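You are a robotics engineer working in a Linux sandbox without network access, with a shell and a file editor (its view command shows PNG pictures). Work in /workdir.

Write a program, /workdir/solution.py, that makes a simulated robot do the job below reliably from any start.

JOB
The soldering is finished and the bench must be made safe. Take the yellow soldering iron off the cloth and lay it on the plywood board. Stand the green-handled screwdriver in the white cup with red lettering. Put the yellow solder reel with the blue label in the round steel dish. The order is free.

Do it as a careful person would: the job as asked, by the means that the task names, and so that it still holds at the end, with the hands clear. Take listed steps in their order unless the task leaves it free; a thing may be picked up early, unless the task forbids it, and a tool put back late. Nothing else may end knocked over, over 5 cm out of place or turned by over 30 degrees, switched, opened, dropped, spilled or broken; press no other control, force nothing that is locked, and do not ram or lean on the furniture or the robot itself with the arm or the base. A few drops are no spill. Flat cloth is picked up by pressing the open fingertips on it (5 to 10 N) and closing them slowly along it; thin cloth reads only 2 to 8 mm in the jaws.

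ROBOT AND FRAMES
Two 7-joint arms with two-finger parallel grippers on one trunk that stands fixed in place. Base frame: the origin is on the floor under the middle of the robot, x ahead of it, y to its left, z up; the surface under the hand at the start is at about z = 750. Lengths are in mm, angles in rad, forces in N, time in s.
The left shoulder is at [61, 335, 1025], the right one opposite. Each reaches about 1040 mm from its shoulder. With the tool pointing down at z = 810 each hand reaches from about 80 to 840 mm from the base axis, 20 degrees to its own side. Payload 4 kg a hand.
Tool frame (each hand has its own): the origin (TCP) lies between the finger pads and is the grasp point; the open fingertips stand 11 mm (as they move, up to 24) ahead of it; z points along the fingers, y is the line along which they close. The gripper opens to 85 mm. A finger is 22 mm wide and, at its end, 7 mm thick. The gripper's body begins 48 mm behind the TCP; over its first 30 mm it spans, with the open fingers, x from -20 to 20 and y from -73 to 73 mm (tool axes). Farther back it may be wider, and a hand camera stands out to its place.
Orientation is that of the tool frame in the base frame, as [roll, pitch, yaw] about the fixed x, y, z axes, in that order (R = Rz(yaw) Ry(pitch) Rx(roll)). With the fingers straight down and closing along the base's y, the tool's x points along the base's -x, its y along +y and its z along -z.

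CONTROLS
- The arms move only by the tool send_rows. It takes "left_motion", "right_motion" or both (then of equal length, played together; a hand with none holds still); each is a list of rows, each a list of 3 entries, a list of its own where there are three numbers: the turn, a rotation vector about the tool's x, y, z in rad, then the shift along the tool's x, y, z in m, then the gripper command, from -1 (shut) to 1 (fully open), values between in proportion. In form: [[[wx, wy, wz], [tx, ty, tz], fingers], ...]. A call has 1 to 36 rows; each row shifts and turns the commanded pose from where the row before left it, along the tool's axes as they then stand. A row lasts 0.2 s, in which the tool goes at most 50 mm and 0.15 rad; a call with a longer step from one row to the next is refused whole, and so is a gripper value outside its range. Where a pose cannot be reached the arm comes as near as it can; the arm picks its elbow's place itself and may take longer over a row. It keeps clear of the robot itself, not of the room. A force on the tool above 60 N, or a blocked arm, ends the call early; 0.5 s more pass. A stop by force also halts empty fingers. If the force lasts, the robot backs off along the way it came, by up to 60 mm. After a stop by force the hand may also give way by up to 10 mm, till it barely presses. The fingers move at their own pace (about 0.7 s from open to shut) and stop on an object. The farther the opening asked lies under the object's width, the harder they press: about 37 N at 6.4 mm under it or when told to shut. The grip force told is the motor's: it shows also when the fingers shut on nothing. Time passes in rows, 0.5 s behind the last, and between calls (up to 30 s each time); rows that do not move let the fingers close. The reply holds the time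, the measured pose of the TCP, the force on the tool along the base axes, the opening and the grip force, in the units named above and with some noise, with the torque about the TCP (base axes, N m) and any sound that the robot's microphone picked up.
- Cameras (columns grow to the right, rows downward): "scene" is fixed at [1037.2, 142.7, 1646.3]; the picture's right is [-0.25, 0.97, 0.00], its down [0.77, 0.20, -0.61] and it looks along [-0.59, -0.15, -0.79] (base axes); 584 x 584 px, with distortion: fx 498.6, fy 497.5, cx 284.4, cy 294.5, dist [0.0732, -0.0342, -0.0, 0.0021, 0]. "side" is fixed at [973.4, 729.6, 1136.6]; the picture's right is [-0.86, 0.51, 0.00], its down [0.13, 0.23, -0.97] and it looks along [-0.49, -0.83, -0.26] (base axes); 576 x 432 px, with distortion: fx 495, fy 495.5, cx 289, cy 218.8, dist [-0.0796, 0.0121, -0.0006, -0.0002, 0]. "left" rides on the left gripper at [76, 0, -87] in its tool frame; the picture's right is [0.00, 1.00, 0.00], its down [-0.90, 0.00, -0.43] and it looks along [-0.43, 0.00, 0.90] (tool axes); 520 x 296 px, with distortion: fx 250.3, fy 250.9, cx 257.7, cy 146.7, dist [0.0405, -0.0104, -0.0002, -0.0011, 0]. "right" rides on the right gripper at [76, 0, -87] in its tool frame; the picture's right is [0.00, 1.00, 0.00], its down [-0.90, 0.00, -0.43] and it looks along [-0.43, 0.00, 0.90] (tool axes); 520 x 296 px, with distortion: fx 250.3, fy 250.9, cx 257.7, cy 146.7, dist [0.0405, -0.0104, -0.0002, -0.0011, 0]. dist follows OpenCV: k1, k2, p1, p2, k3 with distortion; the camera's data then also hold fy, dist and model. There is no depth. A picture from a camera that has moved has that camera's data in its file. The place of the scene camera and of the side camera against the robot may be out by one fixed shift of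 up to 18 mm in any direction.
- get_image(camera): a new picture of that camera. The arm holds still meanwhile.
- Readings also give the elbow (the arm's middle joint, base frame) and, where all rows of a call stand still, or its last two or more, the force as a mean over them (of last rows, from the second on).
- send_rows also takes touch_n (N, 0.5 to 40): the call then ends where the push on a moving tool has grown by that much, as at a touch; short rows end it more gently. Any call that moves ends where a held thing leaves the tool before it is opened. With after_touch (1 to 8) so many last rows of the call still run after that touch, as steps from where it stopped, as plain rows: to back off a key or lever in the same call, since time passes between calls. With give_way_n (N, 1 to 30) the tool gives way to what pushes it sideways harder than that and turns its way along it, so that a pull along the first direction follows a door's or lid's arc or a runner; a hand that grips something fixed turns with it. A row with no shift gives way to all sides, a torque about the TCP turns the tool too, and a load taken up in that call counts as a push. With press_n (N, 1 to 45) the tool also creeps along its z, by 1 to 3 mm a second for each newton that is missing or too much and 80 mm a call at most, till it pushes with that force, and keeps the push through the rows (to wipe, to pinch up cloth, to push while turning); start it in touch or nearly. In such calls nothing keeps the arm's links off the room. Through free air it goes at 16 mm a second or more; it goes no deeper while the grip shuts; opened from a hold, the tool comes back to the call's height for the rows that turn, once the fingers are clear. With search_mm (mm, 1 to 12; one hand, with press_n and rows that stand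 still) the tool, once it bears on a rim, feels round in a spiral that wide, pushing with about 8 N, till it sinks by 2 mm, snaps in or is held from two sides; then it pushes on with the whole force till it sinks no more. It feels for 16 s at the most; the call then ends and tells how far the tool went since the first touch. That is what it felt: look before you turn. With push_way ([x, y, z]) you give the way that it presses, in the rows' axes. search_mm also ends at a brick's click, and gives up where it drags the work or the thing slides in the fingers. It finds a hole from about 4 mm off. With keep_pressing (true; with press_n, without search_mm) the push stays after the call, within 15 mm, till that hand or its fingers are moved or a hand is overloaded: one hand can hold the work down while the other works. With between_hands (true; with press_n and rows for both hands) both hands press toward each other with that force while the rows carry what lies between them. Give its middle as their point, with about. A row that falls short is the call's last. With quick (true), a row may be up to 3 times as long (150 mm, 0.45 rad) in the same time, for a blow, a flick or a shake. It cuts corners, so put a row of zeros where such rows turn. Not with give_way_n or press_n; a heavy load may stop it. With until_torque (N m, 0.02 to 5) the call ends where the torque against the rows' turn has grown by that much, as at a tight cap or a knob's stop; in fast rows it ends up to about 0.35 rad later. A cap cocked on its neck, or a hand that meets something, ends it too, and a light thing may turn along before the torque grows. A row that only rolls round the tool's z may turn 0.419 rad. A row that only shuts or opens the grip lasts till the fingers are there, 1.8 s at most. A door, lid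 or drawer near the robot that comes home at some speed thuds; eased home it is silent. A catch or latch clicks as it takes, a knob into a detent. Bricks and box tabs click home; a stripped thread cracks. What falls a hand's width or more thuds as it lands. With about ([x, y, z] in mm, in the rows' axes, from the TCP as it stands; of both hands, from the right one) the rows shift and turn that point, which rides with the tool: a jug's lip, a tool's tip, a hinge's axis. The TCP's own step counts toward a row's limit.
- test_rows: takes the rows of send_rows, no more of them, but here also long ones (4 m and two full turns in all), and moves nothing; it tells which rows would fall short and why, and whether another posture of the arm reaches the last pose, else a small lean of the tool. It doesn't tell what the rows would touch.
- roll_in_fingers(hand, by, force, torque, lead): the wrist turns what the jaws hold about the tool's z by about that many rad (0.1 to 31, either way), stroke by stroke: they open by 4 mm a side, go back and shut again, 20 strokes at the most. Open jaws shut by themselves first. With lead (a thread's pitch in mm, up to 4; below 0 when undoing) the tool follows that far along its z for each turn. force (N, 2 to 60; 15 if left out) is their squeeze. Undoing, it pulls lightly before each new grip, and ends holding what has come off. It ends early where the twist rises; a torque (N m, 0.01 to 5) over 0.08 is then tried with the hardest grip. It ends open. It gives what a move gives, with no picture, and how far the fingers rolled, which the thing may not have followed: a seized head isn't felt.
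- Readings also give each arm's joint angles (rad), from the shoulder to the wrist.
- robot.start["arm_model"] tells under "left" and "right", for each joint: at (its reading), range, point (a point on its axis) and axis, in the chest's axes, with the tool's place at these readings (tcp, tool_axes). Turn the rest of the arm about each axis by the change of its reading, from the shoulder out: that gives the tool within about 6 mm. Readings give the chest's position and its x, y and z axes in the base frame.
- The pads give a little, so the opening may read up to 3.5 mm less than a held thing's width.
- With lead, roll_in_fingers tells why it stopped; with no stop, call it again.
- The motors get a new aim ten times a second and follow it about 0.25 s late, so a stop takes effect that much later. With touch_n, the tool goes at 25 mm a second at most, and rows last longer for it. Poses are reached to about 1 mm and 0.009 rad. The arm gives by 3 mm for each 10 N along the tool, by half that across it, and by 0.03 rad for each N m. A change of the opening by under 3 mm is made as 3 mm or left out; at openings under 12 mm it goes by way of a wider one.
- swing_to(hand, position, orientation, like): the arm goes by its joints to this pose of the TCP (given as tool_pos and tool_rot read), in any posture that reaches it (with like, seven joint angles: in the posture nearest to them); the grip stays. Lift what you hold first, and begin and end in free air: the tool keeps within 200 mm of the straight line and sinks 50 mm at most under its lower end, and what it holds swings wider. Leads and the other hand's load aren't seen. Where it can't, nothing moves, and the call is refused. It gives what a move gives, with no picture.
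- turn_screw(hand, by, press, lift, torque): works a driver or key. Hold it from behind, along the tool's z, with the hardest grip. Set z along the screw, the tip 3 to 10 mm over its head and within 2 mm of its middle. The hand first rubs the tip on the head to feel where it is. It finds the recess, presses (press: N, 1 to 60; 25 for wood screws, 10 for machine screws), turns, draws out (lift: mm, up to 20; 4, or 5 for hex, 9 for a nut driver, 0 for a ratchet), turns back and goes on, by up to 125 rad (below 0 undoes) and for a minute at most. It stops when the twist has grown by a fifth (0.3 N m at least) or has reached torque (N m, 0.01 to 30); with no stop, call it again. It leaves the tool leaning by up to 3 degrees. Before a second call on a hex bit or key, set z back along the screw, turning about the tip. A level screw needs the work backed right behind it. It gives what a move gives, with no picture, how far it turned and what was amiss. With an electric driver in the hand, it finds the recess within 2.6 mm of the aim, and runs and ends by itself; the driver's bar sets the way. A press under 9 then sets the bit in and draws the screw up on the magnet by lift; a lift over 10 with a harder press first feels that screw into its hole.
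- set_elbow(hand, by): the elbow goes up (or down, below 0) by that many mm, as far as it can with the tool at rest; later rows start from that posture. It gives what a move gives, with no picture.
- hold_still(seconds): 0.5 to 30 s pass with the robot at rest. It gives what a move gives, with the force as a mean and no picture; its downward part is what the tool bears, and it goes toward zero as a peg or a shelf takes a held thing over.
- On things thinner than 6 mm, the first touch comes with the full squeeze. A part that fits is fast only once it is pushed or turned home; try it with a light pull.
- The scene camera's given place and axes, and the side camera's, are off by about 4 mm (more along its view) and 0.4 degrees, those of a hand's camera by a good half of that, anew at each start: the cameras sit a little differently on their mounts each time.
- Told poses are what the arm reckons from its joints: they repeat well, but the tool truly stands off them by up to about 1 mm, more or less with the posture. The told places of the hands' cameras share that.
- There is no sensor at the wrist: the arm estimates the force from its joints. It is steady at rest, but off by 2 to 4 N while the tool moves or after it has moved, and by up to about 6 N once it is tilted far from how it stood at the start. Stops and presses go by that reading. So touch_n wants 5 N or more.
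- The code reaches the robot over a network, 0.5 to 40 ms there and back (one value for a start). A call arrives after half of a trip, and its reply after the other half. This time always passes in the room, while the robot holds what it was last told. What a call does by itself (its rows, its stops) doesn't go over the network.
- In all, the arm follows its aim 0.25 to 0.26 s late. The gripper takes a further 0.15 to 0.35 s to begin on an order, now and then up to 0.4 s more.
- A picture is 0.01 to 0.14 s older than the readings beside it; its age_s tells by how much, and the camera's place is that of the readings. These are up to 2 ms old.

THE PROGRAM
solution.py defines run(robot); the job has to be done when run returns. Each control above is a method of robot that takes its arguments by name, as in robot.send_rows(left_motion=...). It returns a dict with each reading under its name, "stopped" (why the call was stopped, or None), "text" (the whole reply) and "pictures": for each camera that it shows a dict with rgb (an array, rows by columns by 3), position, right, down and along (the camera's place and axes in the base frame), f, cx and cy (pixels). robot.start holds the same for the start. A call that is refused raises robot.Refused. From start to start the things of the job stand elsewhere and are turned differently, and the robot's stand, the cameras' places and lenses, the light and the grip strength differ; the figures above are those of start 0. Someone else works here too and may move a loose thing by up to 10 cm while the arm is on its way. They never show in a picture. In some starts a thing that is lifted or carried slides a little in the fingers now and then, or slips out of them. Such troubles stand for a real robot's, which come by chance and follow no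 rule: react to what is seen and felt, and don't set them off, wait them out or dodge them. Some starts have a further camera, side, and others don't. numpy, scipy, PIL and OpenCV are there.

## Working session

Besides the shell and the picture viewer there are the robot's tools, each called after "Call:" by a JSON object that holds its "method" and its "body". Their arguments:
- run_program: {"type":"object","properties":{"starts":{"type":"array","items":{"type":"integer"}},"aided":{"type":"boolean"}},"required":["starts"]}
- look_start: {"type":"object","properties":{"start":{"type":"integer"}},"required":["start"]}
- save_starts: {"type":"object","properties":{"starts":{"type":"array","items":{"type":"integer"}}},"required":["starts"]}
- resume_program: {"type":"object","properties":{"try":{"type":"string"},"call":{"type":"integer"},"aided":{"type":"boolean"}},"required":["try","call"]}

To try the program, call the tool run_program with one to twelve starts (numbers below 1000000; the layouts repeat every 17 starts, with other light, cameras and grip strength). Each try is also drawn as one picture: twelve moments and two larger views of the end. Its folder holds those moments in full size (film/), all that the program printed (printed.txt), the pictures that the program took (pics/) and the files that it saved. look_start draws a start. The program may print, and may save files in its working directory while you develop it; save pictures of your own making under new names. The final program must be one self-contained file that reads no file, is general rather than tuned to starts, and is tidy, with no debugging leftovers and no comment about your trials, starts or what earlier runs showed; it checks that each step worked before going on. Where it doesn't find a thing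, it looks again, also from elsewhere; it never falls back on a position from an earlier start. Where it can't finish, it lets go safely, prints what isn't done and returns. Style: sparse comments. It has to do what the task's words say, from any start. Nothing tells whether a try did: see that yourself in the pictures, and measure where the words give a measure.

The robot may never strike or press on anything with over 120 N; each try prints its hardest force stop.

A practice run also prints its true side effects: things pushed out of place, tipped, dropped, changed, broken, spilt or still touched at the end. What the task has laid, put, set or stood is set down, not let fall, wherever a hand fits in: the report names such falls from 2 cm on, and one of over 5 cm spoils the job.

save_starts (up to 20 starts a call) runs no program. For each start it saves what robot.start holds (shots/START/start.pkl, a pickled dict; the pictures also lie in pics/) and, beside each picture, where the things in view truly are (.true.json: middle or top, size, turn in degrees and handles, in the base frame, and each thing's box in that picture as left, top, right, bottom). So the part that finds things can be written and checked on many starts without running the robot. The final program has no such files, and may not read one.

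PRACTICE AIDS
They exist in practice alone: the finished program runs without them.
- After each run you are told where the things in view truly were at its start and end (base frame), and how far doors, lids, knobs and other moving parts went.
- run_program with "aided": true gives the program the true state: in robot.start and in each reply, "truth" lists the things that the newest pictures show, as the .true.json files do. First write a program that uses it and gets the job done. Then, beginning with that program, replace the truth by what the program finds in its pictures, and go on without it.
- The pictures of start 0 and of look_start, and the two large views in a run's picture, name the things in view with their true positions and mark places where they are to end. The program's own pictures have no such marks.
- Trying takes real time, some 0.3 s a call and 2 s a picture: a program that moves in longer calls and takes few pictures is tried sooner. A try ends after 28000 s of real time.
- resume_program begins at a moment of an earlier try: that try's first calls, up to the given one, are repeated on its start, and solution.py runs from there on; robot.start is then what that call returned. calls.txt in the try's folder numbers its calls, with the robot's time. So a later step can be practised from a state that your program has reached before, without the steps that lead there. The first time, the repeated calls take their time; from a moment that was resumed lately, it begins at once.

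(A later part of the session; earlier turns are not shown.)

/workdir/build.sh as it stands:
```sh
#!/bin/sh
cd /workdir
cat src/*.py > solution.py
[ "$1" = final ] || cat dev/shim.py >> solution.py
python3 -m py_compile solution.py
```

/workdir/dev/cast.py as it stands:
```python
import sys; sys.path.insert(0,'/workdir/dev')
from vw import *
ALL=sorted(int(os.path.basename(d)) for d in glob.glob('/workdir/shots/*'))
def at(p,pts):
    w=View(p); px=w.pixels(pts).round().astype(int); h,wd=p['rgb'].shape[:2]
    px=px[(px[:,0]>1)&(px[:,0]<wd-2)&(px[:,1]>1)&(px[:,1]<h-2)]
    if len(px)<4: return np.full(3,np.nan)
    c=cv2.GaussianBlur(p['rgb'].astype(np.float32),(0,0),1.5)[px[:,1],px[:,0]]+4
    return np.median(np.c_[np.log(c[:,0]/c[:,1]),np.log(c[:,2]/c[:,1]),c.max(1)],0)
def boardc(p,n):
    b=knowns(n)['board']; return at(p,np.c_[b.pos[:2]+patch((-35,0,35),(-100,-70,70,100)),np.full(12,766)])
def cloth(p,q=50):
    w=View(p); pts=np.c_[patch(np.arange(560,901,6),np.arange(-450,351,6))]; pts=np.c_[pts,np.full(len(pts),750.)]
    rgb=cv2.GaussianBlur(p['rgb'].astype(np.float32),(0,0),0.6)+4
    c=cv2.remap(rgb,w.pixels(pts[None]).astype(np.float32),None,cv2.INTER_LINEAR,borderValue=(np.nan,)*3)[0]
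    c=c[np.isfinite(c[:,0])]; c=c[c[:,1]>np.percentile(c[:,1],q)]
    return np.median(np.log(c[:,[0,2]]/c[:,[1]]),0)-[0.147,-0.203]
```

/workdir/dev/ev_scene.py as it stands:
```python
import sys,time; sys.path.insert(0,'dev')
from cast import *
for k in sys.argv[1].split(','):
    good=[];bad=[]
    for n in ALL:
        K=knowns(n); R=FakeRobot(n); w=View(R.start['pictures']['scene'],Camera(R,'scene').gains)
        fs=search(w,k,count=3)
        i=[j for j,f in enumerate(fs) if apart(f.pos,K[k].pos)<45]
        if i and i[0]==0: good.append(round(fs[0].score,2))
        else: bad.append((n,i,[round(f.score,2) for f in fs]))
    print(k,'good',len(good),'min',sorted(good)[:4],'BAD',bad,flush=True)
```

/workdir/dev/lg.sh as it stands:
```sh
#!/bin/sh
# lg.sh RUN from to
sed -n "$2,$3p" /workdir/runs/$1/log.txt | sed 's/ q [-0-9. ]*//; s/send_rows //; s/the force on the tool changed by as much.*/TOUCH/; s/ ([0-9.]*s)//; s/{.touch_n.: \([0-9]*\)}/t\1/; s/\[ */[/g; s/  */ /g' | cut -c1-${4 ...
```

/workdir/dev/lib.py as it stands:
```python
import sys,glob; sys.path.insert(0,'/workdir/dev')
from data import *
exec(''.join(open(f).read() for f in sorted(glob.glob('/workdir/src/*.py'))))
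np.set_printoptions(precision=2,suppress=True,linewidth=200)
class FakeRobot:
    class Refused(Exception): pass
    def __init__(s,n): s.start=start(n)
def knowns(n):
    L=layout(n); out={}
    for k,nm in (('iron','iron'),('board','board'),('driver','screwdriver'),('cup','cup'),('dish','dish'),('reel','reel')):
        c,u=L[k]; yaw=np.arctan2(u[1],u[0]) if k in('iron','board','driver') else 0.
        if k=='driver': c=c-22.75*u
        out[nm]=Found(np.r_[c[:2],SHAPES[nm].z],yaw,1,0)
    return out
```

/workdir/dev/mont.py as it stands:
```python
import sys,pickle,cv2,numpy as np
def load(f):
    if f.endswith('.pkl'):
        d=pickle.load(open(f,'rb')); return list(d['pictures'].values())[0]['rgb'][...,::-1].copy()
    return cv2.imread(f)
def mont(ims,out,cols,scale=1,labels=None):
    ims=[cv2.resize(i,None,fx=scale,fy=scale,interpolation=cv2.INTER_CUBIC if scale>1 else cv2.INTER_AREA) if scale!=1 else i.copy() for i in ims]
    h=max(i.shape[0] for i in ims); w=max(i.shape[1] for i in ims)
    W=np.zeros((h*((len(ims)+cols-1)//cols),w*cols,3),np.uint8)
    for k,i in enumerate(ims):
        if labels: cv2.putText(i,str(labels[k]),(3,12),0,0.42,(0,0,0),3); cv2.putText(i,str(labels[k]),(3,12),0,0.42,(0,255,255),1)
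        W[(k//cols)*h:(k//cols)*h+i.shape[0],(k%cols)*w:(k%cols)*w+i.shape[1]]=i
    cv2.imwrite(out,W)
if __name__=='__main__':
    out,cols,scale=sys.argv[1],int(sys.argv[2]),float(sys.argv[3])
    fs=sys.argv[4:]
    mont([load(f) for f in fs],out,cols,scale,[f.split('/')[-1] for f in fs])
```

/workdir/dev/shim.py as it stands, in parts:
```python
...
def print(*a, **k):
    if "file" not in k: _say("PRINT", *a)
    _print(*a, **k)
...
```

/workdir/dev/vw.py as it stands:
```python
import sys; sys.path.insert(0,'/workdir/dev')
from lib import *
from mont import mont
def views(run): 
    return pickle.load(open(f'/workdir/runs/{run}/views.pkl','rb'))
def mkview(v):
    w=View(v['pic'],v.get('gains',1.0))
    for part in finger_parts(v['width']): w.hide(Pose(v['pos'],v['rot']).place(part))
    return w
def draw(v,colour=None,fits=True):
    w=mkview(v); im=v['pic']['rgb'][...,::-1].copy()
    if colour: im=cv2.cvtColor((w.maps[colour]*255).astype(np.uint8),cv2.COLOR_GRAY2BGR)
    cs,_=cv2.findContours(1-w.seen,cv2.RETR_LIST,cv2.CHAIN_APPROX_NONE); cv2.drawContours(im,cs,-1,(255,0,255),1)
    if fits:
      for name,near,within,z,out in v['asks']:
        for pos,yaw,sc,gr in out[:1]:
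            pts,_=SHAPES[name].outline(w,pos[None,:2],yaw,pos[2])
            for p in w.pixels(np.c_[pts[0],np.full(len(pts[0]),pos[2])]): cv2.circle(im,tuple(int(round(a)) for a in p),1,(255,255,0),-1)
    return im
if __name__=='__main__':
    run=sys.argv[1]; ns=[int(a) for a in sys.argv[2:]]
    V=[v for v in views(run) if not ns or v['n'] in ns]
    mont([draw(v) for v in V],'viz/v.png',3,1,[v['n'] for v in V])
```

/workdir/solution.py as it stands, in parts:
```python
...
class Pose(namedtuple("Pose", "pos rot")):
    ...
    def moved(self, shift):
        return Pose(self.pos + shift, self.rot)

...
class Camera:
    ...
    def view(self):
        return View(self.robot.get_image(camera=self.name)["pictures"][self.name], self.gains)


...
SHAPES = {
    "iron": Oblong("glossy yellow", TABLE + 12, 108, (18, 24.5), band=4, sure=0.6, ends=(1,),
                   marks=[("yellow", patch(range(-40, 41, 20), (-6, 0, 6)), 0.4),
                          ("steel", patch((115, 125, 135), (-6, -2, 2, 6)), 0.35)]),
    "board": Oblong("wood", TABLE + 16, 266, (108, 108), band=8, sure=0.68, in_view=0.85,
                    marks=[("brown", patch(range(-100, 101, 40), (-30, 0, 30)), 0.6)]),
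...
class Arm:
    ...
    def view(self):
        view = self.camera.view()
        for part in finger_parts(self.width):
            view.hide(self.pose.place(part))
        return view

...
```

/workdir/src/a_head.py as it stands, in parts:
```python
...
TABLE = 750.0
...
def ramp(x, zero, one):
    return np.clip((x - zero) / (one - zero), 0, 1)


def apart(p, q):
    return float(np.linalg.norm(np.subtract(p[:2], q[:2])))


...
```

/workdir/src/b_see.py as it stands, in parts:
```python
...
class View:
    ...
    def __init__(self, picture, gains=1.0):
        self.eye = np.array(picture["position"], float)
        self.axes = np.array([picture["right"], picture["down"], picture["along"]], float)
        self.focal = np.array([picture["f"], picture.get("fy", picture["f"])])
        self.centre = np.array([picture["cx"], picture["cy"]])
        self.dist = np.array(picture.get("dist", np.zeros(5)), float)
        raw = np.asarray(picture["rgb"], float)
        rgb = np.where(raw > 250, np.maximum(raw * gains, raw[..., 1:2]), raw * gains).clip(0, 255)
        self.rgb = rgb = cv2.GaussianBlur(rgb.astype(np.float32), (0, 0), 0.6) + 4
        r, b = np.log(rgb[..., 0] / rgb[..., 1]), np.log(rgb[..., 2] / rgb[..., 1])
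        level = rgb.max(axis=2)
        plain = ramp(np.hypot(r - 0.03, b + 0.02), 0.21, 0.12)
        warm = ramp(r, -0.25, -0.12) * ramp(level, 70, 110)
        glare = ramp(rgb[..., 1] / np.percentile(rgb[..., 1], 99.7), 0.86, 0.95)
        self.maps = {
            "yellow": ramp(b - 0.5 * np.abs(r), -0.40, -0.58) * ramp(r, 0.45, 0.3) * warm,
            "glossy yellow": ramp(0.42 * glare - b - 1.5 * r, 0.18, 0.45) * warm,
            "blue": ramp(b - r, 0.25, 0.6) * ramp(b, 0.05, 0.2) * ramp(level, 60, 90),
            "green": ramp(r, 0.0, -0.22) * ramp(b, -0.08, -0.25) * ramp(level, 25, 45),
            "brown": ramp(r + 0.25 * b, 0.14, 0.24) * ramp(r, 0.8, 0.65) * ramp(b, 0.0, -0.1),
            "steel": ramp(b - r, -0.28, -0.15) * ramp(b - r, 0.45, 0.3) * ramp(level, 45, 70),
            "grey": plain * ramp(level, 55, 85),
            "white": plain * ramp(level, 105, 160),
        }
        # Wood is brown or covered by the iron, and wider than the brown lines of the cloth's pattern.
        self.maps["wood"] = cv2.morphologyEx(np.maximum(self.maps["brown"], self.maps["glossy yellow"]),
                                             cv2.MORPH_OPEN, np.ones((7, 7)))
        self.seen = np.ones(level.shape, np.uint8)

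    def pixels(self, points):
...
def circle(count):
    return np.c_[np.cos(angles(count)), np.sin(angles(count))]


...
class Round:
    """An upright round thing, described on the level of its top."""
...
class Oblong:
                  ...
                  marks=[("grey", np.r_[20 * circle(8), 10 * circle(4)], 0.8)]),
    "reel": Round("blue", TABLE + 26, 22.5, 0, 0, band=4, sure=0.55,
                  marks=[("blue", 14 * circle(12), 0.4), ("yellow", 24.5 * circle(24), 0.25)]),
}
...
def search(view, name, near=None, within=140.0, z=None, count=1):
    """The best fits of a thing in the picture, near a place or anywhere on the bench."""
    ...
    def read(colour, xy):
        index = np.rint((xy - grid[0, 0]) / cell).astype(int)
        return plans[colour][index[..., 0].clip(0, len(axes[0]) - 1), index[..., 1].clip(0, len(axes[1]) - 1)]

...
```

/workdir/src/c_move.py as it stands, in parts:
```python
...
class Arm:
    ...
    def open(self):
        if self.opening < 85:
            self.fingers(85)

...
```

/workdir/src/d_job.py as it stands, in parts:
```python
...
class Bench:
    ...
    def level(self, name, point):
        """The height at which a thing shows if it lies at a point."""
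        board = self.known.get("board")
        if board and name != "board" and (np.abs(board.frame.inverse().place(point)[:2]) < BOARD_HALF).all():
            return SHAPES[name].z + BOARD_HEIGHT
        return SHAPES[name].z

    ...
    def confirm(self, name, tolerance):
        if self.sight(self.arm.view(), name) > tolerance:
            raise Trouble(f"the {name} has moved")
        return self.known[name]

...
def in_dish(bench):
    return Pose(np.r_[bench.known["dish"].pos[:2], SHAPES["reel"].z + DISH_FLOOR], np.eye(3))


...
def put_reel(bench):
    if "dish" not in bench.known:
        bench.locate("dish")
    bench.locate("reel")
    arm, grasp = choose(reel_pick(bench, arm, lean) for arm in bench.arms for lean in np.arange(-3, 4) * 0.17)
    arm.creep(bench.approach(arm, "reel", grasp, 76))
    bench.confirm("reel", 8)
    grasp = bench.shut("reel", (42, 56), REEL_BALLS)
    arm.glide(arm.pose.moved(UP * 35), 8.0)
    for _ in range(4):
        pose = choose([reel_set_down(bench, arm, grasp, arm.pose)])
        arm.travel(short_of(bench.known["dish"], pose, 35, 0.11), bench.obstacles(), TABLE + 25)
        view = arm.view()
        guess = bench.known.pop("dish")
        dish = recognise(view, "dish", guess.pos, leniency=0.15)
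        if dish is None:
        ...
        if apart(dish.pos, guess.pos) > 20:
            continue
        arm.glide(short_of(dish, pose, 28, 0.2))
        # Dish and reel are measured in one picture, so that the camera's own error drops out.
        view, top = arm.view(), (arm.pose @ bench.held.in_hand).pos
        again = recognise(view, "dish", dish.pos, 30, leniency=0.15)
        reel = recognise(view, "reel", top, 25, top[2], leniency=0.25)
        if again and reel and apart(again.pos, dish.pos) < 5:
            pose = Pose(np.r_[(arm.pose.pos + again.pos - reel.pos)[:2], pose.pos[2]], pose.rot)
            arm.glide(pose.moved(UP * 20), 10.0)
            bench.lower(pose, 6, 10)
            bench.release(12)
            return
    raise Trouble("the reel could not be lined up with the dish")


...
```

View /workdir/viz/v.png

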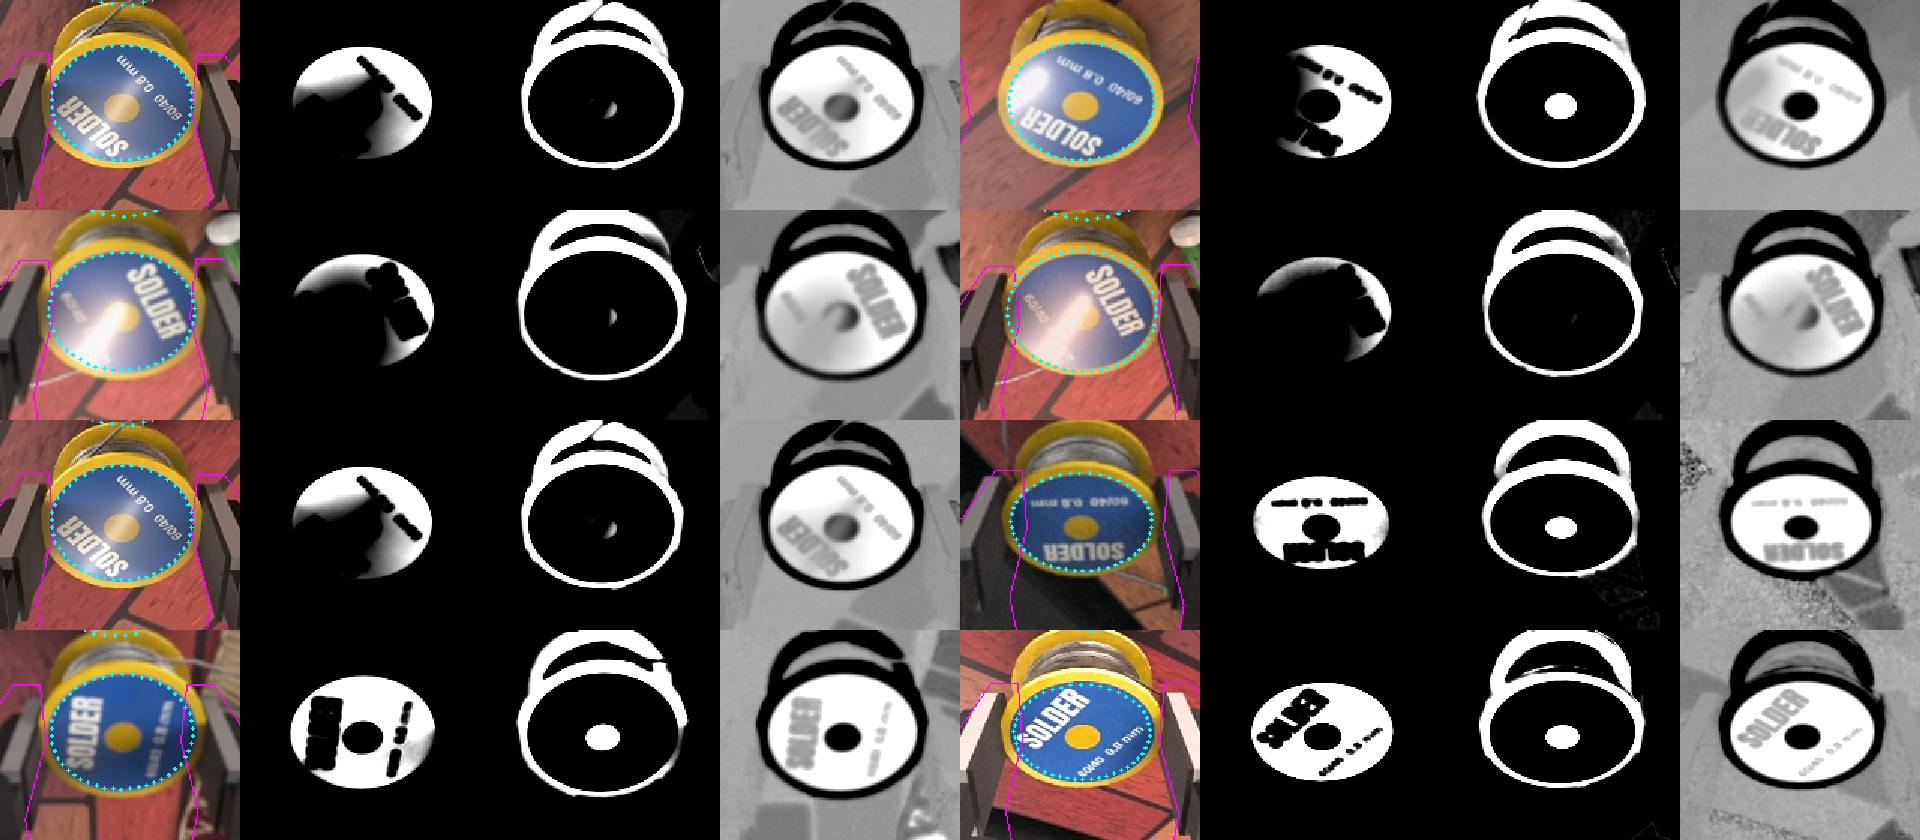

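```bash
cd /workdir && cp -r src dev/src_ctx6 && python3 - <<'EOF'
import re
p='src/b_see.py'; s=open(p).read()
s=s.replace('''        self.seen = np.ones(level.shape, np.uint8)
''','''        # Glare takes the blue out of the reel's label, but not the yellow out of the ring round it.
        blue, unyellow = self.maps["blue"], 1 - self.maps["yellow"]
        _, parts = cv2.connectedComponents((unyellow > 0.2).astype(np.uint8), connectivity=4)
        size = np.bincount(parts.ravel())
        ringed = (np.bincount(parts.ravel(), blue.ravel()) > 0.03 * size) & (size < 0.1 * parts.size)
        self.maps["label"] = np.maximum(blue, ringed[parts] * unyellow)
        self.seen = np.ones(level.shape, np.uint8)
''')
s=s.replace('''    "reel": Round("blue", TABLE + 26, 22.5, 0, 0, band=4, sure=0.55,
                  marks=[("blue", 14 * circle(12), 0.4), ("yellow", 24.5 * circle(24), 0.25)]),''','''    "reel": Round("label", TABLE + 26, 22.5, 0, 0, band=4, sure=0.55,
                  marks=[("label", 14 * circle(12), 0.4), ("yellow", 24.5 * circle(24), 0.25)]),''')
open(p,'w').write(s)
EOF
cat > dev/ev_reel2.py <<'EOF'
import sys; sys.path.insert(0,'/workdir/dev')
from vw import *
C=pickle.load(open('/tmp/reel_cases.pkl','rb'))
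rows=[]
for run,v,a,t in C:
    w=mkview(v); f=search(w,'reel',a[1],a[2],a[3])
    old=a[4][0][2] if a[4] else 0
    if not f: print(run,v['n'],'none',old); continue
    f=f[0]
    if apart(t['centre'],f.pos)>40: print('elsewhere',run,v['n'],round(old,2),round(f.score,2)); continue
    q=w.eye+(f.pos-w.eye)*22.5/(22.5+f.grow)
    rows.append((a[2],old,f.score,f.grow,f.pos[2]-t['centre'][2]-13,q[2]-t['centre'][2]-13,np.linalg.norm(w.eye-f.pos),t['tilt'],run=='029_start59'))
    if f.score<0.75: print(run,v['n'],np.array(rows[-1]))
R=np.array(rows,float)
for nm,m in (('held',(R[:,0]==25)&(R[:,8]==0)),('held59',(R[:,0]==25)&(R[:,8]==1)),('free near',(R[:,0]!=25)&(R[:,6]<180)),('free far',(R[:,0]!=25)&(R[:,6]>=180))):
    print(nm,m.sum(),'old',np.percentile(R[m,1],[0,10,50]),'new',np.percentile(R[m,2],[0,10,50]),'grow',R[m,3].mean().round(2),R[m,3].std().round(2),'z err assumed',R[m,4].mean().round(1),R[m,4].std().round(1),'by size',R[m,5].mean().round(1),R[m,5].std().round(1),np.percentile(R[m,5],[0,100]))
EOF
time python3 dev/ev_reel2.py
```

```text
011_start6 77 [ 25.     0.71   0.71  -0.19  -1.7   -2.55 124.61   5.     0.  ]
011_start9 50 [ 25.     0.74   0.74  -0.83   0.5   -3.23 123.17   1.     0.  ]
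029_start59 56 [ 25.     0.2    0.2   -1.37   4.2   -1.87 118.5    1.     1.  ]
029_start59 60 [ 25.     0.18   0.18  -1.31   4.4   -1.43 118.87   1.     1.  ]
029_start59 64 [ 25.     0.22   0.22  -1.33   4.3   -1.59 118.68   1.     1.  ]
029_start59 85 [ 25.     0.17   0.17  -1.7    5.5   -2.15 118.22   1.     1.  ]
029_start59 89 [ 25.     0.18   0.18  -1.65   5.1   -2.34 118.38   1.     1.  ]
029_start59 93 [ 25.     0.18   0.18  -1.7    5.6   -2.06 118.12   1.     1.  ]
029_start59 97 [ 25.     0.18   0.18  -1.69   5.6   -2.03 118.13   1.     1.  ]
029_start59 118 [ 25.     0.35   0.35  -1.99   8.1   -1.1  117.46   0.     1.  ]
029_start59 142 [ 25.     0.25   0.25  -0.29  -0.5   -1.71 120.4    0.     1.  ]
029_start59 146 [ 25.     0.23   0.23  -0.35  -0.2   -1.7  120.4    0.     1.  ]
029_start59 150 [ 25.     0.23   0.23  -0.22   0.3   -0.62 120.5    0.     1.  ]
029_start59 175 [ 25.     0.25   0.25  -0.38   0.    -1.64 119.9    0.     1.  ]
029_start59 179 [ 25.     0.24   0.24  -0.25  -0.2   -1.24 120.12   0.     1.  ]
029_start59 187 [ 25.     0.23   0.23  -0.22  -0.2   -1.12 120.48   0.     1.  ]
029_start59 208 [ 25.     0.22   0.22  -1.14   3.3   -1.71 119.46   0.     1.  ]
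029_start59 212 [ 25.     0.24   0.24  -1.1    3.01  -1.82 119.74   0.     1.  ]
029_start59 220 [ 25.     0.22   0.22  -1.13   3.1   -1.92 119.73   0.     1.  ]
029_start59 245 [ 25.     0.2    0.2   -0.29   0.3   -0.92 120.53   0.     1.  ]
029_start59 249 [ 25.     0.22   0.22  -0.24  -0.2   -1.22 120.7    0.     1.  ]
029_start59 253 [ 25.     0.2    0.2   -0.36  -0.5   -2.04 120.64   1.     1.  ]
029_start59 329 [ 25.     0.24   0.24  -0.88   0.2   -3.58 119.71   0.     1.  ]
elsewhere 029_start64 39 0.24 0.24
elsewhere 029_start64 41 0.29 0.29
elsewhere 029_start64 48 0.25 0.25
elsewhere 029_start64 50 0.28 0.28
held 40 old [0.63 0.73 0.86] new [0.71 0.79 0.98] grow 0.01 0.84 z err assumed 0.0 2.1 by size 0.0 3.1 [-6.42  5.95]
held59 33 old [0.16 0.18 0.22] new [0.17 0.18 0.24] grow -0.33 1.0 z err assumed 2.0 2.4 by size 0.4 3.0 [-3.58  6.09]
free near 124 old [0.52 0.77 0.88] new [0.77 1.   1.  ] grow 0.74 0.6 z err assumed -0.3 1.2 by size 3.5 3.3 [-7.18  8.53]
free far 218 old [0.78 0.84 0.89] new [0.84 0.89 1.  ] grow 0.94 0.79 z err assumed -1.2 2.2 by size 8.1 8.5 [-11.98  24.95]
real	1m37.768s
user	1m11.619s
sys	0m5.250s
```

```bash
cd /workdir && cat > dev/t.py <<'EOF'
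import sys; sys.path.insert(0,'/workdir/dev')
from vw import *
C=pickle.load(open('/tmp/reel_cases.pkl','rb'))
sel=[c for c in C if (c[0],c[1]['n']) in [('029_start59',56),('029_start59',142),('011_start6',77),('011_start9',50)]]
ims=[]
for run,v,a,t in sel:
    w=mkview(v)
    yel=w.maps['yellow']
    rgb=w.rgb; r, b = np.log(rgb[..., 0] / rgb[..., 1]), np.log(rgb[..., 2] / rgb[..., 1])
    f=a[4][0]; p=w.pixels(f[0]).astype(int)
    x0=np.clip(p[0]-80,0,360); y0=np.clip(p[1]-70,0,156)
    crop=lambda im: cv2.resize(im[y0:y0+140,x0:x0+160],None,fx=2,fy=2,interpolation=cv2.INTER_NEAREST)
    g=lambda m: cv2.cvtColor((np.clip(m,0,1)*255).astype(np.uint8),cv2.COLOR_GRAY2BGR)
    ims.append(np.hstack([crop(draw(v,fits=False)),crop(g(w.maps['label'])),crop(g(yel))]))
cv2.imwrite('viz/v.png',np.vstack([np.hstack(ims[i:i+2]) for i in range(0,len(ims),2)]))
EOF
python3 dev/t.py
```

```text
(no output)
```

View /workdir/viz/v.png

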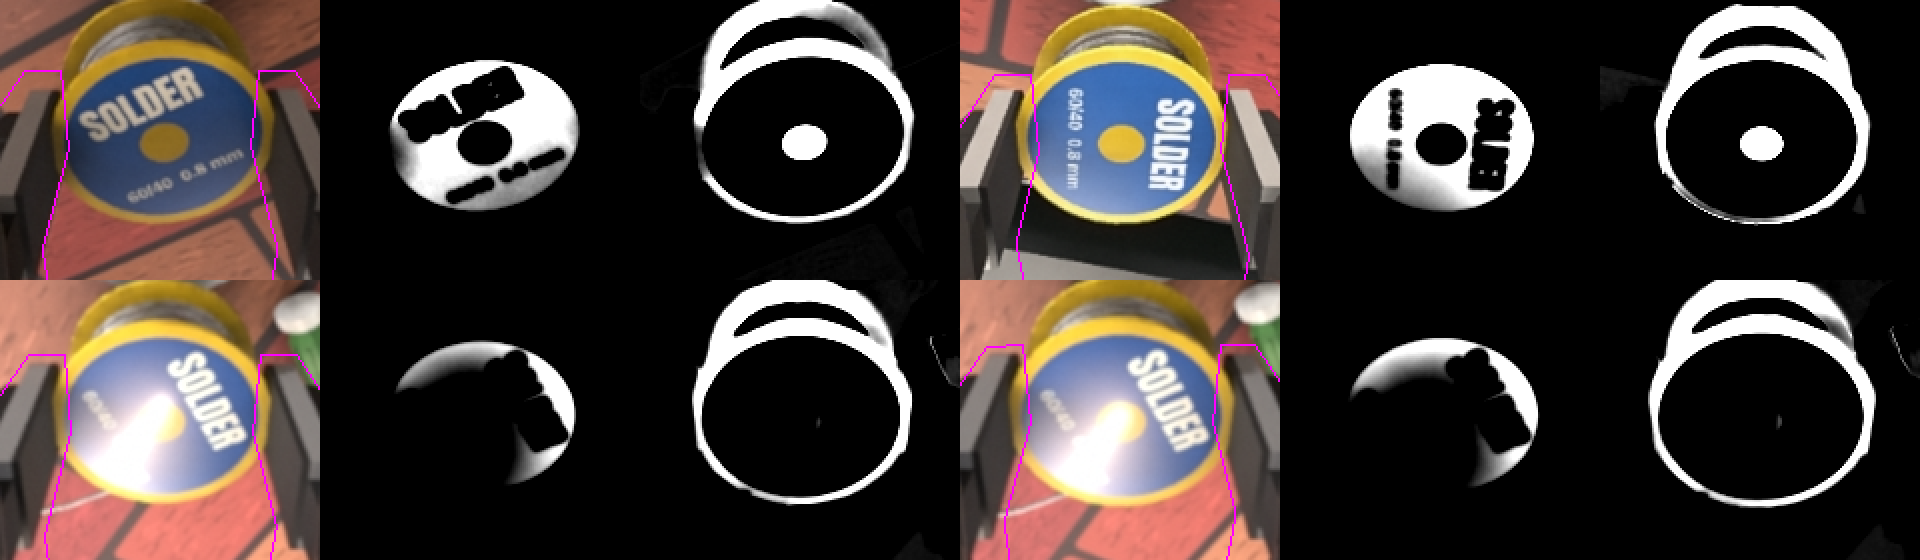

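```bash
cd /workdir && cp dev/src_ctx6/b_see.py src/b_see.py && python3 - <<'EOF'
p='src/b_see.py'; s=open(p).read()
s=s.replace('''            "green": ramp(r''','''            "glossy blue": ramp(b - r, -0.35, -0.1) * ramp(level, 45, 70),
            "green": ramp(r''')
s=s.replace('''    "reel": Round("blue", TABLE + 26, 22.5, 0, 0, band=4, sure=0.55,
                  marks=[("blue", 14 * circle(12), 0.4), ("yellow", 24.5 * circle(24), 0.25)]),''','''    "reel": Round("glossy blue", TABLE + 26, 22.5, 0, 0, band=3, sure=0.55,
                  marks=[("blue", np.r_[13 * circle(8), 19 * circle(16)], 0.2), ("yellow", 24.5 * circle(24), 0.25)]),''')
open(p,'w').write(s)
EOF
time python3 dev/ev_reel2.py & (cd /workdir; time python3 dev/ev_scene.py reel); wait
```

```text
025_start46 83 [120.     0.65   0.73  -0.21  -7.    -7.88 121.75  16.     0.  ]
elsewhere 029_start64 39 0.24 0.28
elsewhere 029_start64 41 0.29 0.52
elsewhere 029_start64 48 0.25 0.26
elsewhere 029_start64 50 0.28 0.51
held 40 old [0.63 0.73 0.86] new [0.86 0.98 1.  ] grow 0.18 0.66 z err assumed 0.0 2.1 by size 0.7 2.3 [-3.83  4.72]
held59 33 old [0.16 0.18 0.22] new [0.97 0.99 1.  ] grow 0.12 0.62 z err assumed 2.0 2.4 by size 2.4 1.2 [-0.3   3.94]
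free near 124 old [0.52 0.77 0.88] new [0.73 1.   1.  ] grow 0.41 0.43 z err assumed -0.3 1.2 by size 1.9 2.3 [-7.88  6.31]
free far 218 old [0.78 0.84 0.89] new [0.85 1.   1.  ] grow 0.6 0.32 z err assumed -1.2 2.2 by size 4.9 2.9 [-0.97 15.46]
reel good 95 min [0.2, 0.22, 0.23, 0.28] BAD [(10, [1], [0.24, 0.23, 0.21]), (108, [1], [0.33, 0.32, 0.21])]
real	2m38.654s
user	2m4.079s
sys	0m1.687s

real	8m46.422s
user	5m11.123s
sys	1m4.093s
```

```bash
cd /workdir && cat > dev/t.py <<'EOF'
import sys,time; sys.path.insert(0,'/workdir/dev')
from vw import *
C=pickle.load(open('/tmp/reel_cases.pkl','rb'))
sel=[c for c in C if (c[0],c[1]['n']) in [('029_start64',41),('029_start64',50),('029_start64',39),('025_start46',83)]]
ims=[]
for run,v,a,t in sel:
    w=mkview(v); t0=time.process_time(); f=search(w,'reel',a[1],a[2],a[3]); print(time.process_time()-t0,f)
    v=dict(v,asks=[('reel',0,0,0,[tuple(f[0])])])
    ims.append(draw(v))
cv2.imwrite('viz/v.png',np.vstack([np.hstack(ims[i:i+2]) for i in range(0,len(ims),2)]))
EOF
python3 dev/t.py; dev/lg.sh 029_start64 35 60 170 | grep -n "see\|==" | head -40
```

```text
0.25819011699999983 [Found(pos=array([437.41, 353.16, 776.  ]), yaw=np.float64(0.0), score=0.7269674142201742, grow=-0.20787064730687765)]
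0.47962214700000017 [Found(pos=array([754.69, -73.99, 776.  ]), yaw=0.0, score=0.2792412473012091, grow=0.0)]
0.5127384849999994 [Found(pos=array([725.82, -17.76, 776.  ]), yaw=np.float64(0.0), score=0.5222523357458005, grow=-1.0433376436760495)]
0.4364592830000005 [Found(pos=array([723.76, -16.86, 776.  ]), yaw=np.float64(0.0), score=0.5090652920478381, grow=-0.9743793172333753)]
9: 91.3 == -> lay_iron 
10: 91.3 == iron_is_on_board
14: 96.5 see 34 board [647.7 83.4]@91 s0.93 g-0.6
15: 96.5 see 34 iron [664.8 40.7]@91 s0.94 g0.7
16: 96.5 == -> iron_is_on_board True
17: 96.5 == put_reel
18: 96.5 see fixed dish [292.9 308.7]@0 s0.91 g-1.2 [306.7 457.9]@-0 s0.59 g-1.0 [550.5 -308.8]@0 s0.54 g0.9
19: 96.5 see 4 dish [286.8 309.2]@-0 s0.99 g0.0 [296.4 463.8]@0 s0.49 g0.9 [755.9 437.5]@-0 s0.44 g0.4
20: 96.5 see 5 dish [537.1 -326.2]@-0 s0.59 g1.5 [508.9 -509.6]@0 s0.41 g1.5 [347.6 -79.1]@-0 s0.35 g-1.1
23: 107.2 see 37 dish [292.8 306.1]@0 s1.00 g-0.1
24: 107.2 see fixed reel [872.2 -192.5]@0 s0.26 g0.3 [760.3 -25.9]@0 s0.24 g-0.5 [449.1 500.7]@0 s0.10 g-0.5
25: 107.2 see 4 reel [441.1 503.4]@0 s0.24 g-2.3
26: 107.2 see 5 reel [841.3 -222.8]@0 s0.20 g-2.5
```

View /workdir/viz/v.png

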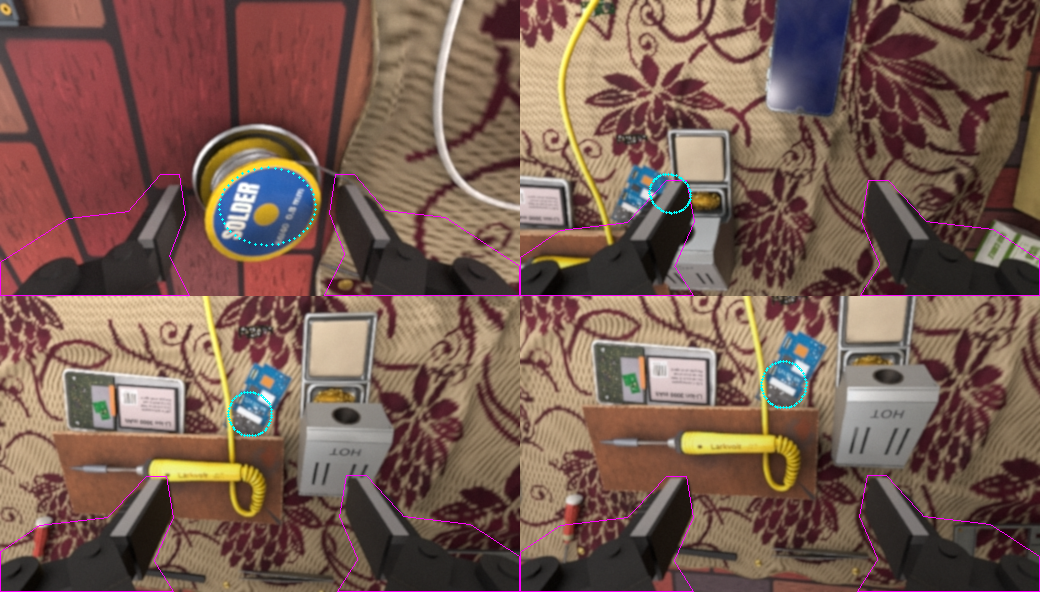

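```bash
cd /workdir && python3 - <<'EOF'
p='src/b_see.py'; s=open(p).read()
s=s.replace('band=3, sure=0.55,','band=3, sure=0.68,').replace('("yellow", 24.5 * circle(24), 0.25)','("yellow", 24.5 * circle(24), 0.3)')
open(p,'w').write(s)
EOF
cat > dev/ev_reel3.py <<'EOF'
import sys; sys.path.insert(0,'/workdir/dev')
from vw import *
C=pickle.load(open('/tmp/reel_cases.pkl','rb'))
last={}; rows=[]
for run,v,a,t in C:
    if a[2]!=25: last[run]=(v,a,t); continue
    v0,a0,t0=last[run]
    w0=mkview(v0); f0=search(w0,'reel',a0[1],30,a0[3])[0]
    w=mkview(v); f=search(w,'reel',a[1],a[2],a[3])[0]
    q=w.eye+(f.pos-w.eye)*(22.5+f0.grow)/(22.5+f.grow)
    e0=f0.pos[2]-t0['centre'][2]-13
    rows.append((f.pos[2]-t['centre'][2]-13,q[2]-t['centre'][2]-13,e0,f0.grow,f.grow,t['tilt'],f0.score,f.score))
    if run!='029_start59' or abs(rows[-1][0])>3: print(run,v['n'],np.array(rows[-1]))
R=np.array(rows); print(R.mean(0),R.std(0))
EOF
python3 dev/ev_reel3.py
```

```text
011_start1 53 [-0.7  -0.31  0.    0.38  0.47  0.    1.    1.  ]
011_start10 57 [-0.3  -0.32  0.    0.81  0.81  0.    1.    1.  ]
011_start11 62 [-0.1  -0.26  0.    0.39  0.35  0.    0.99  1.  ]
011_start2 53 [-0.2  -0.32  0.   -0.48 -0.51  1.    1.    0.99]
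011_start4 61 [-0.   -0.13  0.   -0.24 -0.27  0.    1.    0.99]
011_start6 77 [-1.7  -2.27  0.    0.82  0.68  5.    1.    0.98]
011_start7 155 [-0.2  -0.65  0.    0.33  0.22  1.    1.    1.  ]
011_start8 59 [-0.3  -1.33  0.   -0.56 -0.79  0.    0.99  1.  ]
011_start9 50 [0.5  0.87 0.   0.04 0.12 1.   1.   1.  ]
014_start12 84 [-0.8  -0.56  0.   -0.08 -0.03  0.    1.    1.  ]
014_start13 60 [-0.7  -1.26  0.   -0.09 -0.24  0.    1.    1.  ]
014_start14 55 [0.4  0.19 0.   1.08 1.03 0.   1.   1.  ]
014_start15 174 [-0.4   0.56  0.   -0.07  0.16  0.    1.    1.  ]
014_start16 59 [-1.3  -0.67  0.    0.57  0.73  0.    1.    1.  ]
014_start5 56 [0.39 0.95 0.   0.19 0.3  0.   1.   1.  ]
014_start7 95 [ 6.9  -1.5   0.    0.34 -1.32  4.    1.    0.96]
014_start7 142 [-0.2   0.3   0.    0.3   0.43  0.    1.    1.  ]
014_start8 53 [ 0.4  -0.7   0.   -0.63 -0.89  0.    0.96  0.98]
019_start41 64 [ 0.6  -0.19  0.   -0.25 -0.44  0.    1.    1.  ]
019_start46 56 [-0.22  0.05  0.    0.41  0.47  0.    1.    1.  ]
019_start46 97 [-4.5  -5.56 -5.    0.82  0.56  2.    1.    1.  ]
019_start47 89 [ 0.21 -0.55  0.   -0.5  -0.7   0.    1.    0.98]
024_start56 69 [-0.22  0.35  0.   -0.04  0.07  0.    1.    1.  ]
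025_start14 54 [ 9.2   0.31  0.    0.99 -1.07  0.    1.    0.99]
025_start14 77 [0.4  0.65 0.   1.02 1.09 0.   1.   1.  ]
025_start16 272 [-0.4  -0.58  0.    0.25  0.2   0.    1.    1.  ]
025_start41 55 [-0.2  -0.65  0.   -0.3  -0.41  0.    1.    1.  ]
025_start46 65 [0.49 0.4  0.   0.43 0.41 0.   1.   1.  ]
025_start46 89 [-4.68  1.13 -7.   -0.21  1.23  1.    0.73  1.  ]
025_start47 56 [-0.29 -0.52  0.   -0.55 -0.61  0.    0.99  0.99]
025_start56 95 [-0.86  0.32  0.    1.24  1.57  1.    1.    1.  ]
029_start57 54 [-0.2  -1.11  0.    0.56  0.34  1.    1.    1.  ]
029_start58 66 [ 0.01 -0.63  0.    1.06  0.92  0.    1.    1.  ]
029_start59 56 [ 4.2  -0.67  0.    0.83 -0.32  1.    1.    1.  ]
029_start59 60 [ 4.4  -0.49  0.    0.83 -0.32  1.    1.    1.  ]
029_start59 64 [ 4.3  -0.41  0.    0.83 -0.29  1.    1.    1.  ]
029_start59 85 [ 5.5  -0.81  0.    0.82 -0.65  1.    1.    1.  ]
029_start59 89 [ 5.1  -1.19  0.    0.82 -0.65  1.    1.    0.99]
029_start59 93 [ 5.6  -0.8   0.    0.82 -0.68  1.    1.    1.  ]
029_start59 97 [ 5.6  -0.86  0.    0.82 -0.69  1.    1.    0.99]
029_start59 118 [ 8.1  -0.24  0.    0.82 -1.07  0.    1.    0.97]
029_start59 208 [ 3.3  -0.6   0.    0.84 -0.09  0.    1.    1.  ]
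029_start59 212 [ 3.01 -0.55  0.    0.84 -0.01  0.    1.    1.  ]
029_start59 216 [ 4.   -0.2   0.    0.84 -0.15  1.    1.    1.  ]
029_start59 220 [ 3.1  -0.73  0.    0.84 -0.07  0.    1.    1.  ]
029_start59 300 [ 4.    0.46  0.    0.17 -0.67  1.    1.    1.  ]
029_start59 304 [ 4.3  -1.02  0.    0.17 -1.07  1.    1.    0.97]
029_start60 54 [-0.39 -0.17  0.    0.75  0.79  2.    1.    1.  ]
029_start61 55 [ 0.2  -0.25  0.    0.85  0.74  0.    1.    1.  ]
029_start62 54 [-0.6  -0.57  0.    0.48  0.48  0.    1.    1.  ]
029_start63 56 [-0.14 -0.1   0.   -0.01 -0.    1.    1.    1.  ]
029_start64 77 [0.3  0.46 0.   0.43 0.47 1.   1.   1.  ]
029_start65 54 [ 0.3  -0.04  0.    0.65  0.56  0.    1.    1.  ]
029_start66 79 [ 0.2   0.34  0.   -0.7  -0.67  0.    0.96  0.86]
[ 0.92 -0.33 -0.16  0.44  0.15  0.44  0.99  0.99] [2.47 0.86 0.99 0.48 0.64 0.86 0.03 0.02]
```

```bash
cd /workdir && python3 - <<'EOF'
p='src/d_job.py'; s=open(p).read()
old='''    bench.confirm("reel", 8)
'''
new='''    radius = SHAPES["reel"].radius
    radius_seen = radius + bench.confirm("reel", 8).grow
'''
assert old in s; s=s.replace(old,new)
old='''            pose = Pose(np.r_[(arm.pose.pos + again.pos - reel.pos)[:2], pose.pos[2]], pose.rot)
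'''
new='''            # A reel that has slid down in the fingers looks smaller than it did at the grasp.
            top = view.eye + (reel.pos - view.eye) * radius_seen / (radius + reel.grow)
            pose = arm.pose.moved(np.r_[again.pos[:2], in_dish(bench).pos[2]] - top)
'''
assert old in s; s=s.replace(old,new)
open(p,'w').write(s)
EOF
./build.sh && python3 -c "import ast;ast.parse(open('solution.py').read())" && awk 'length>120' src/*.py
```

```text
(no output)
```

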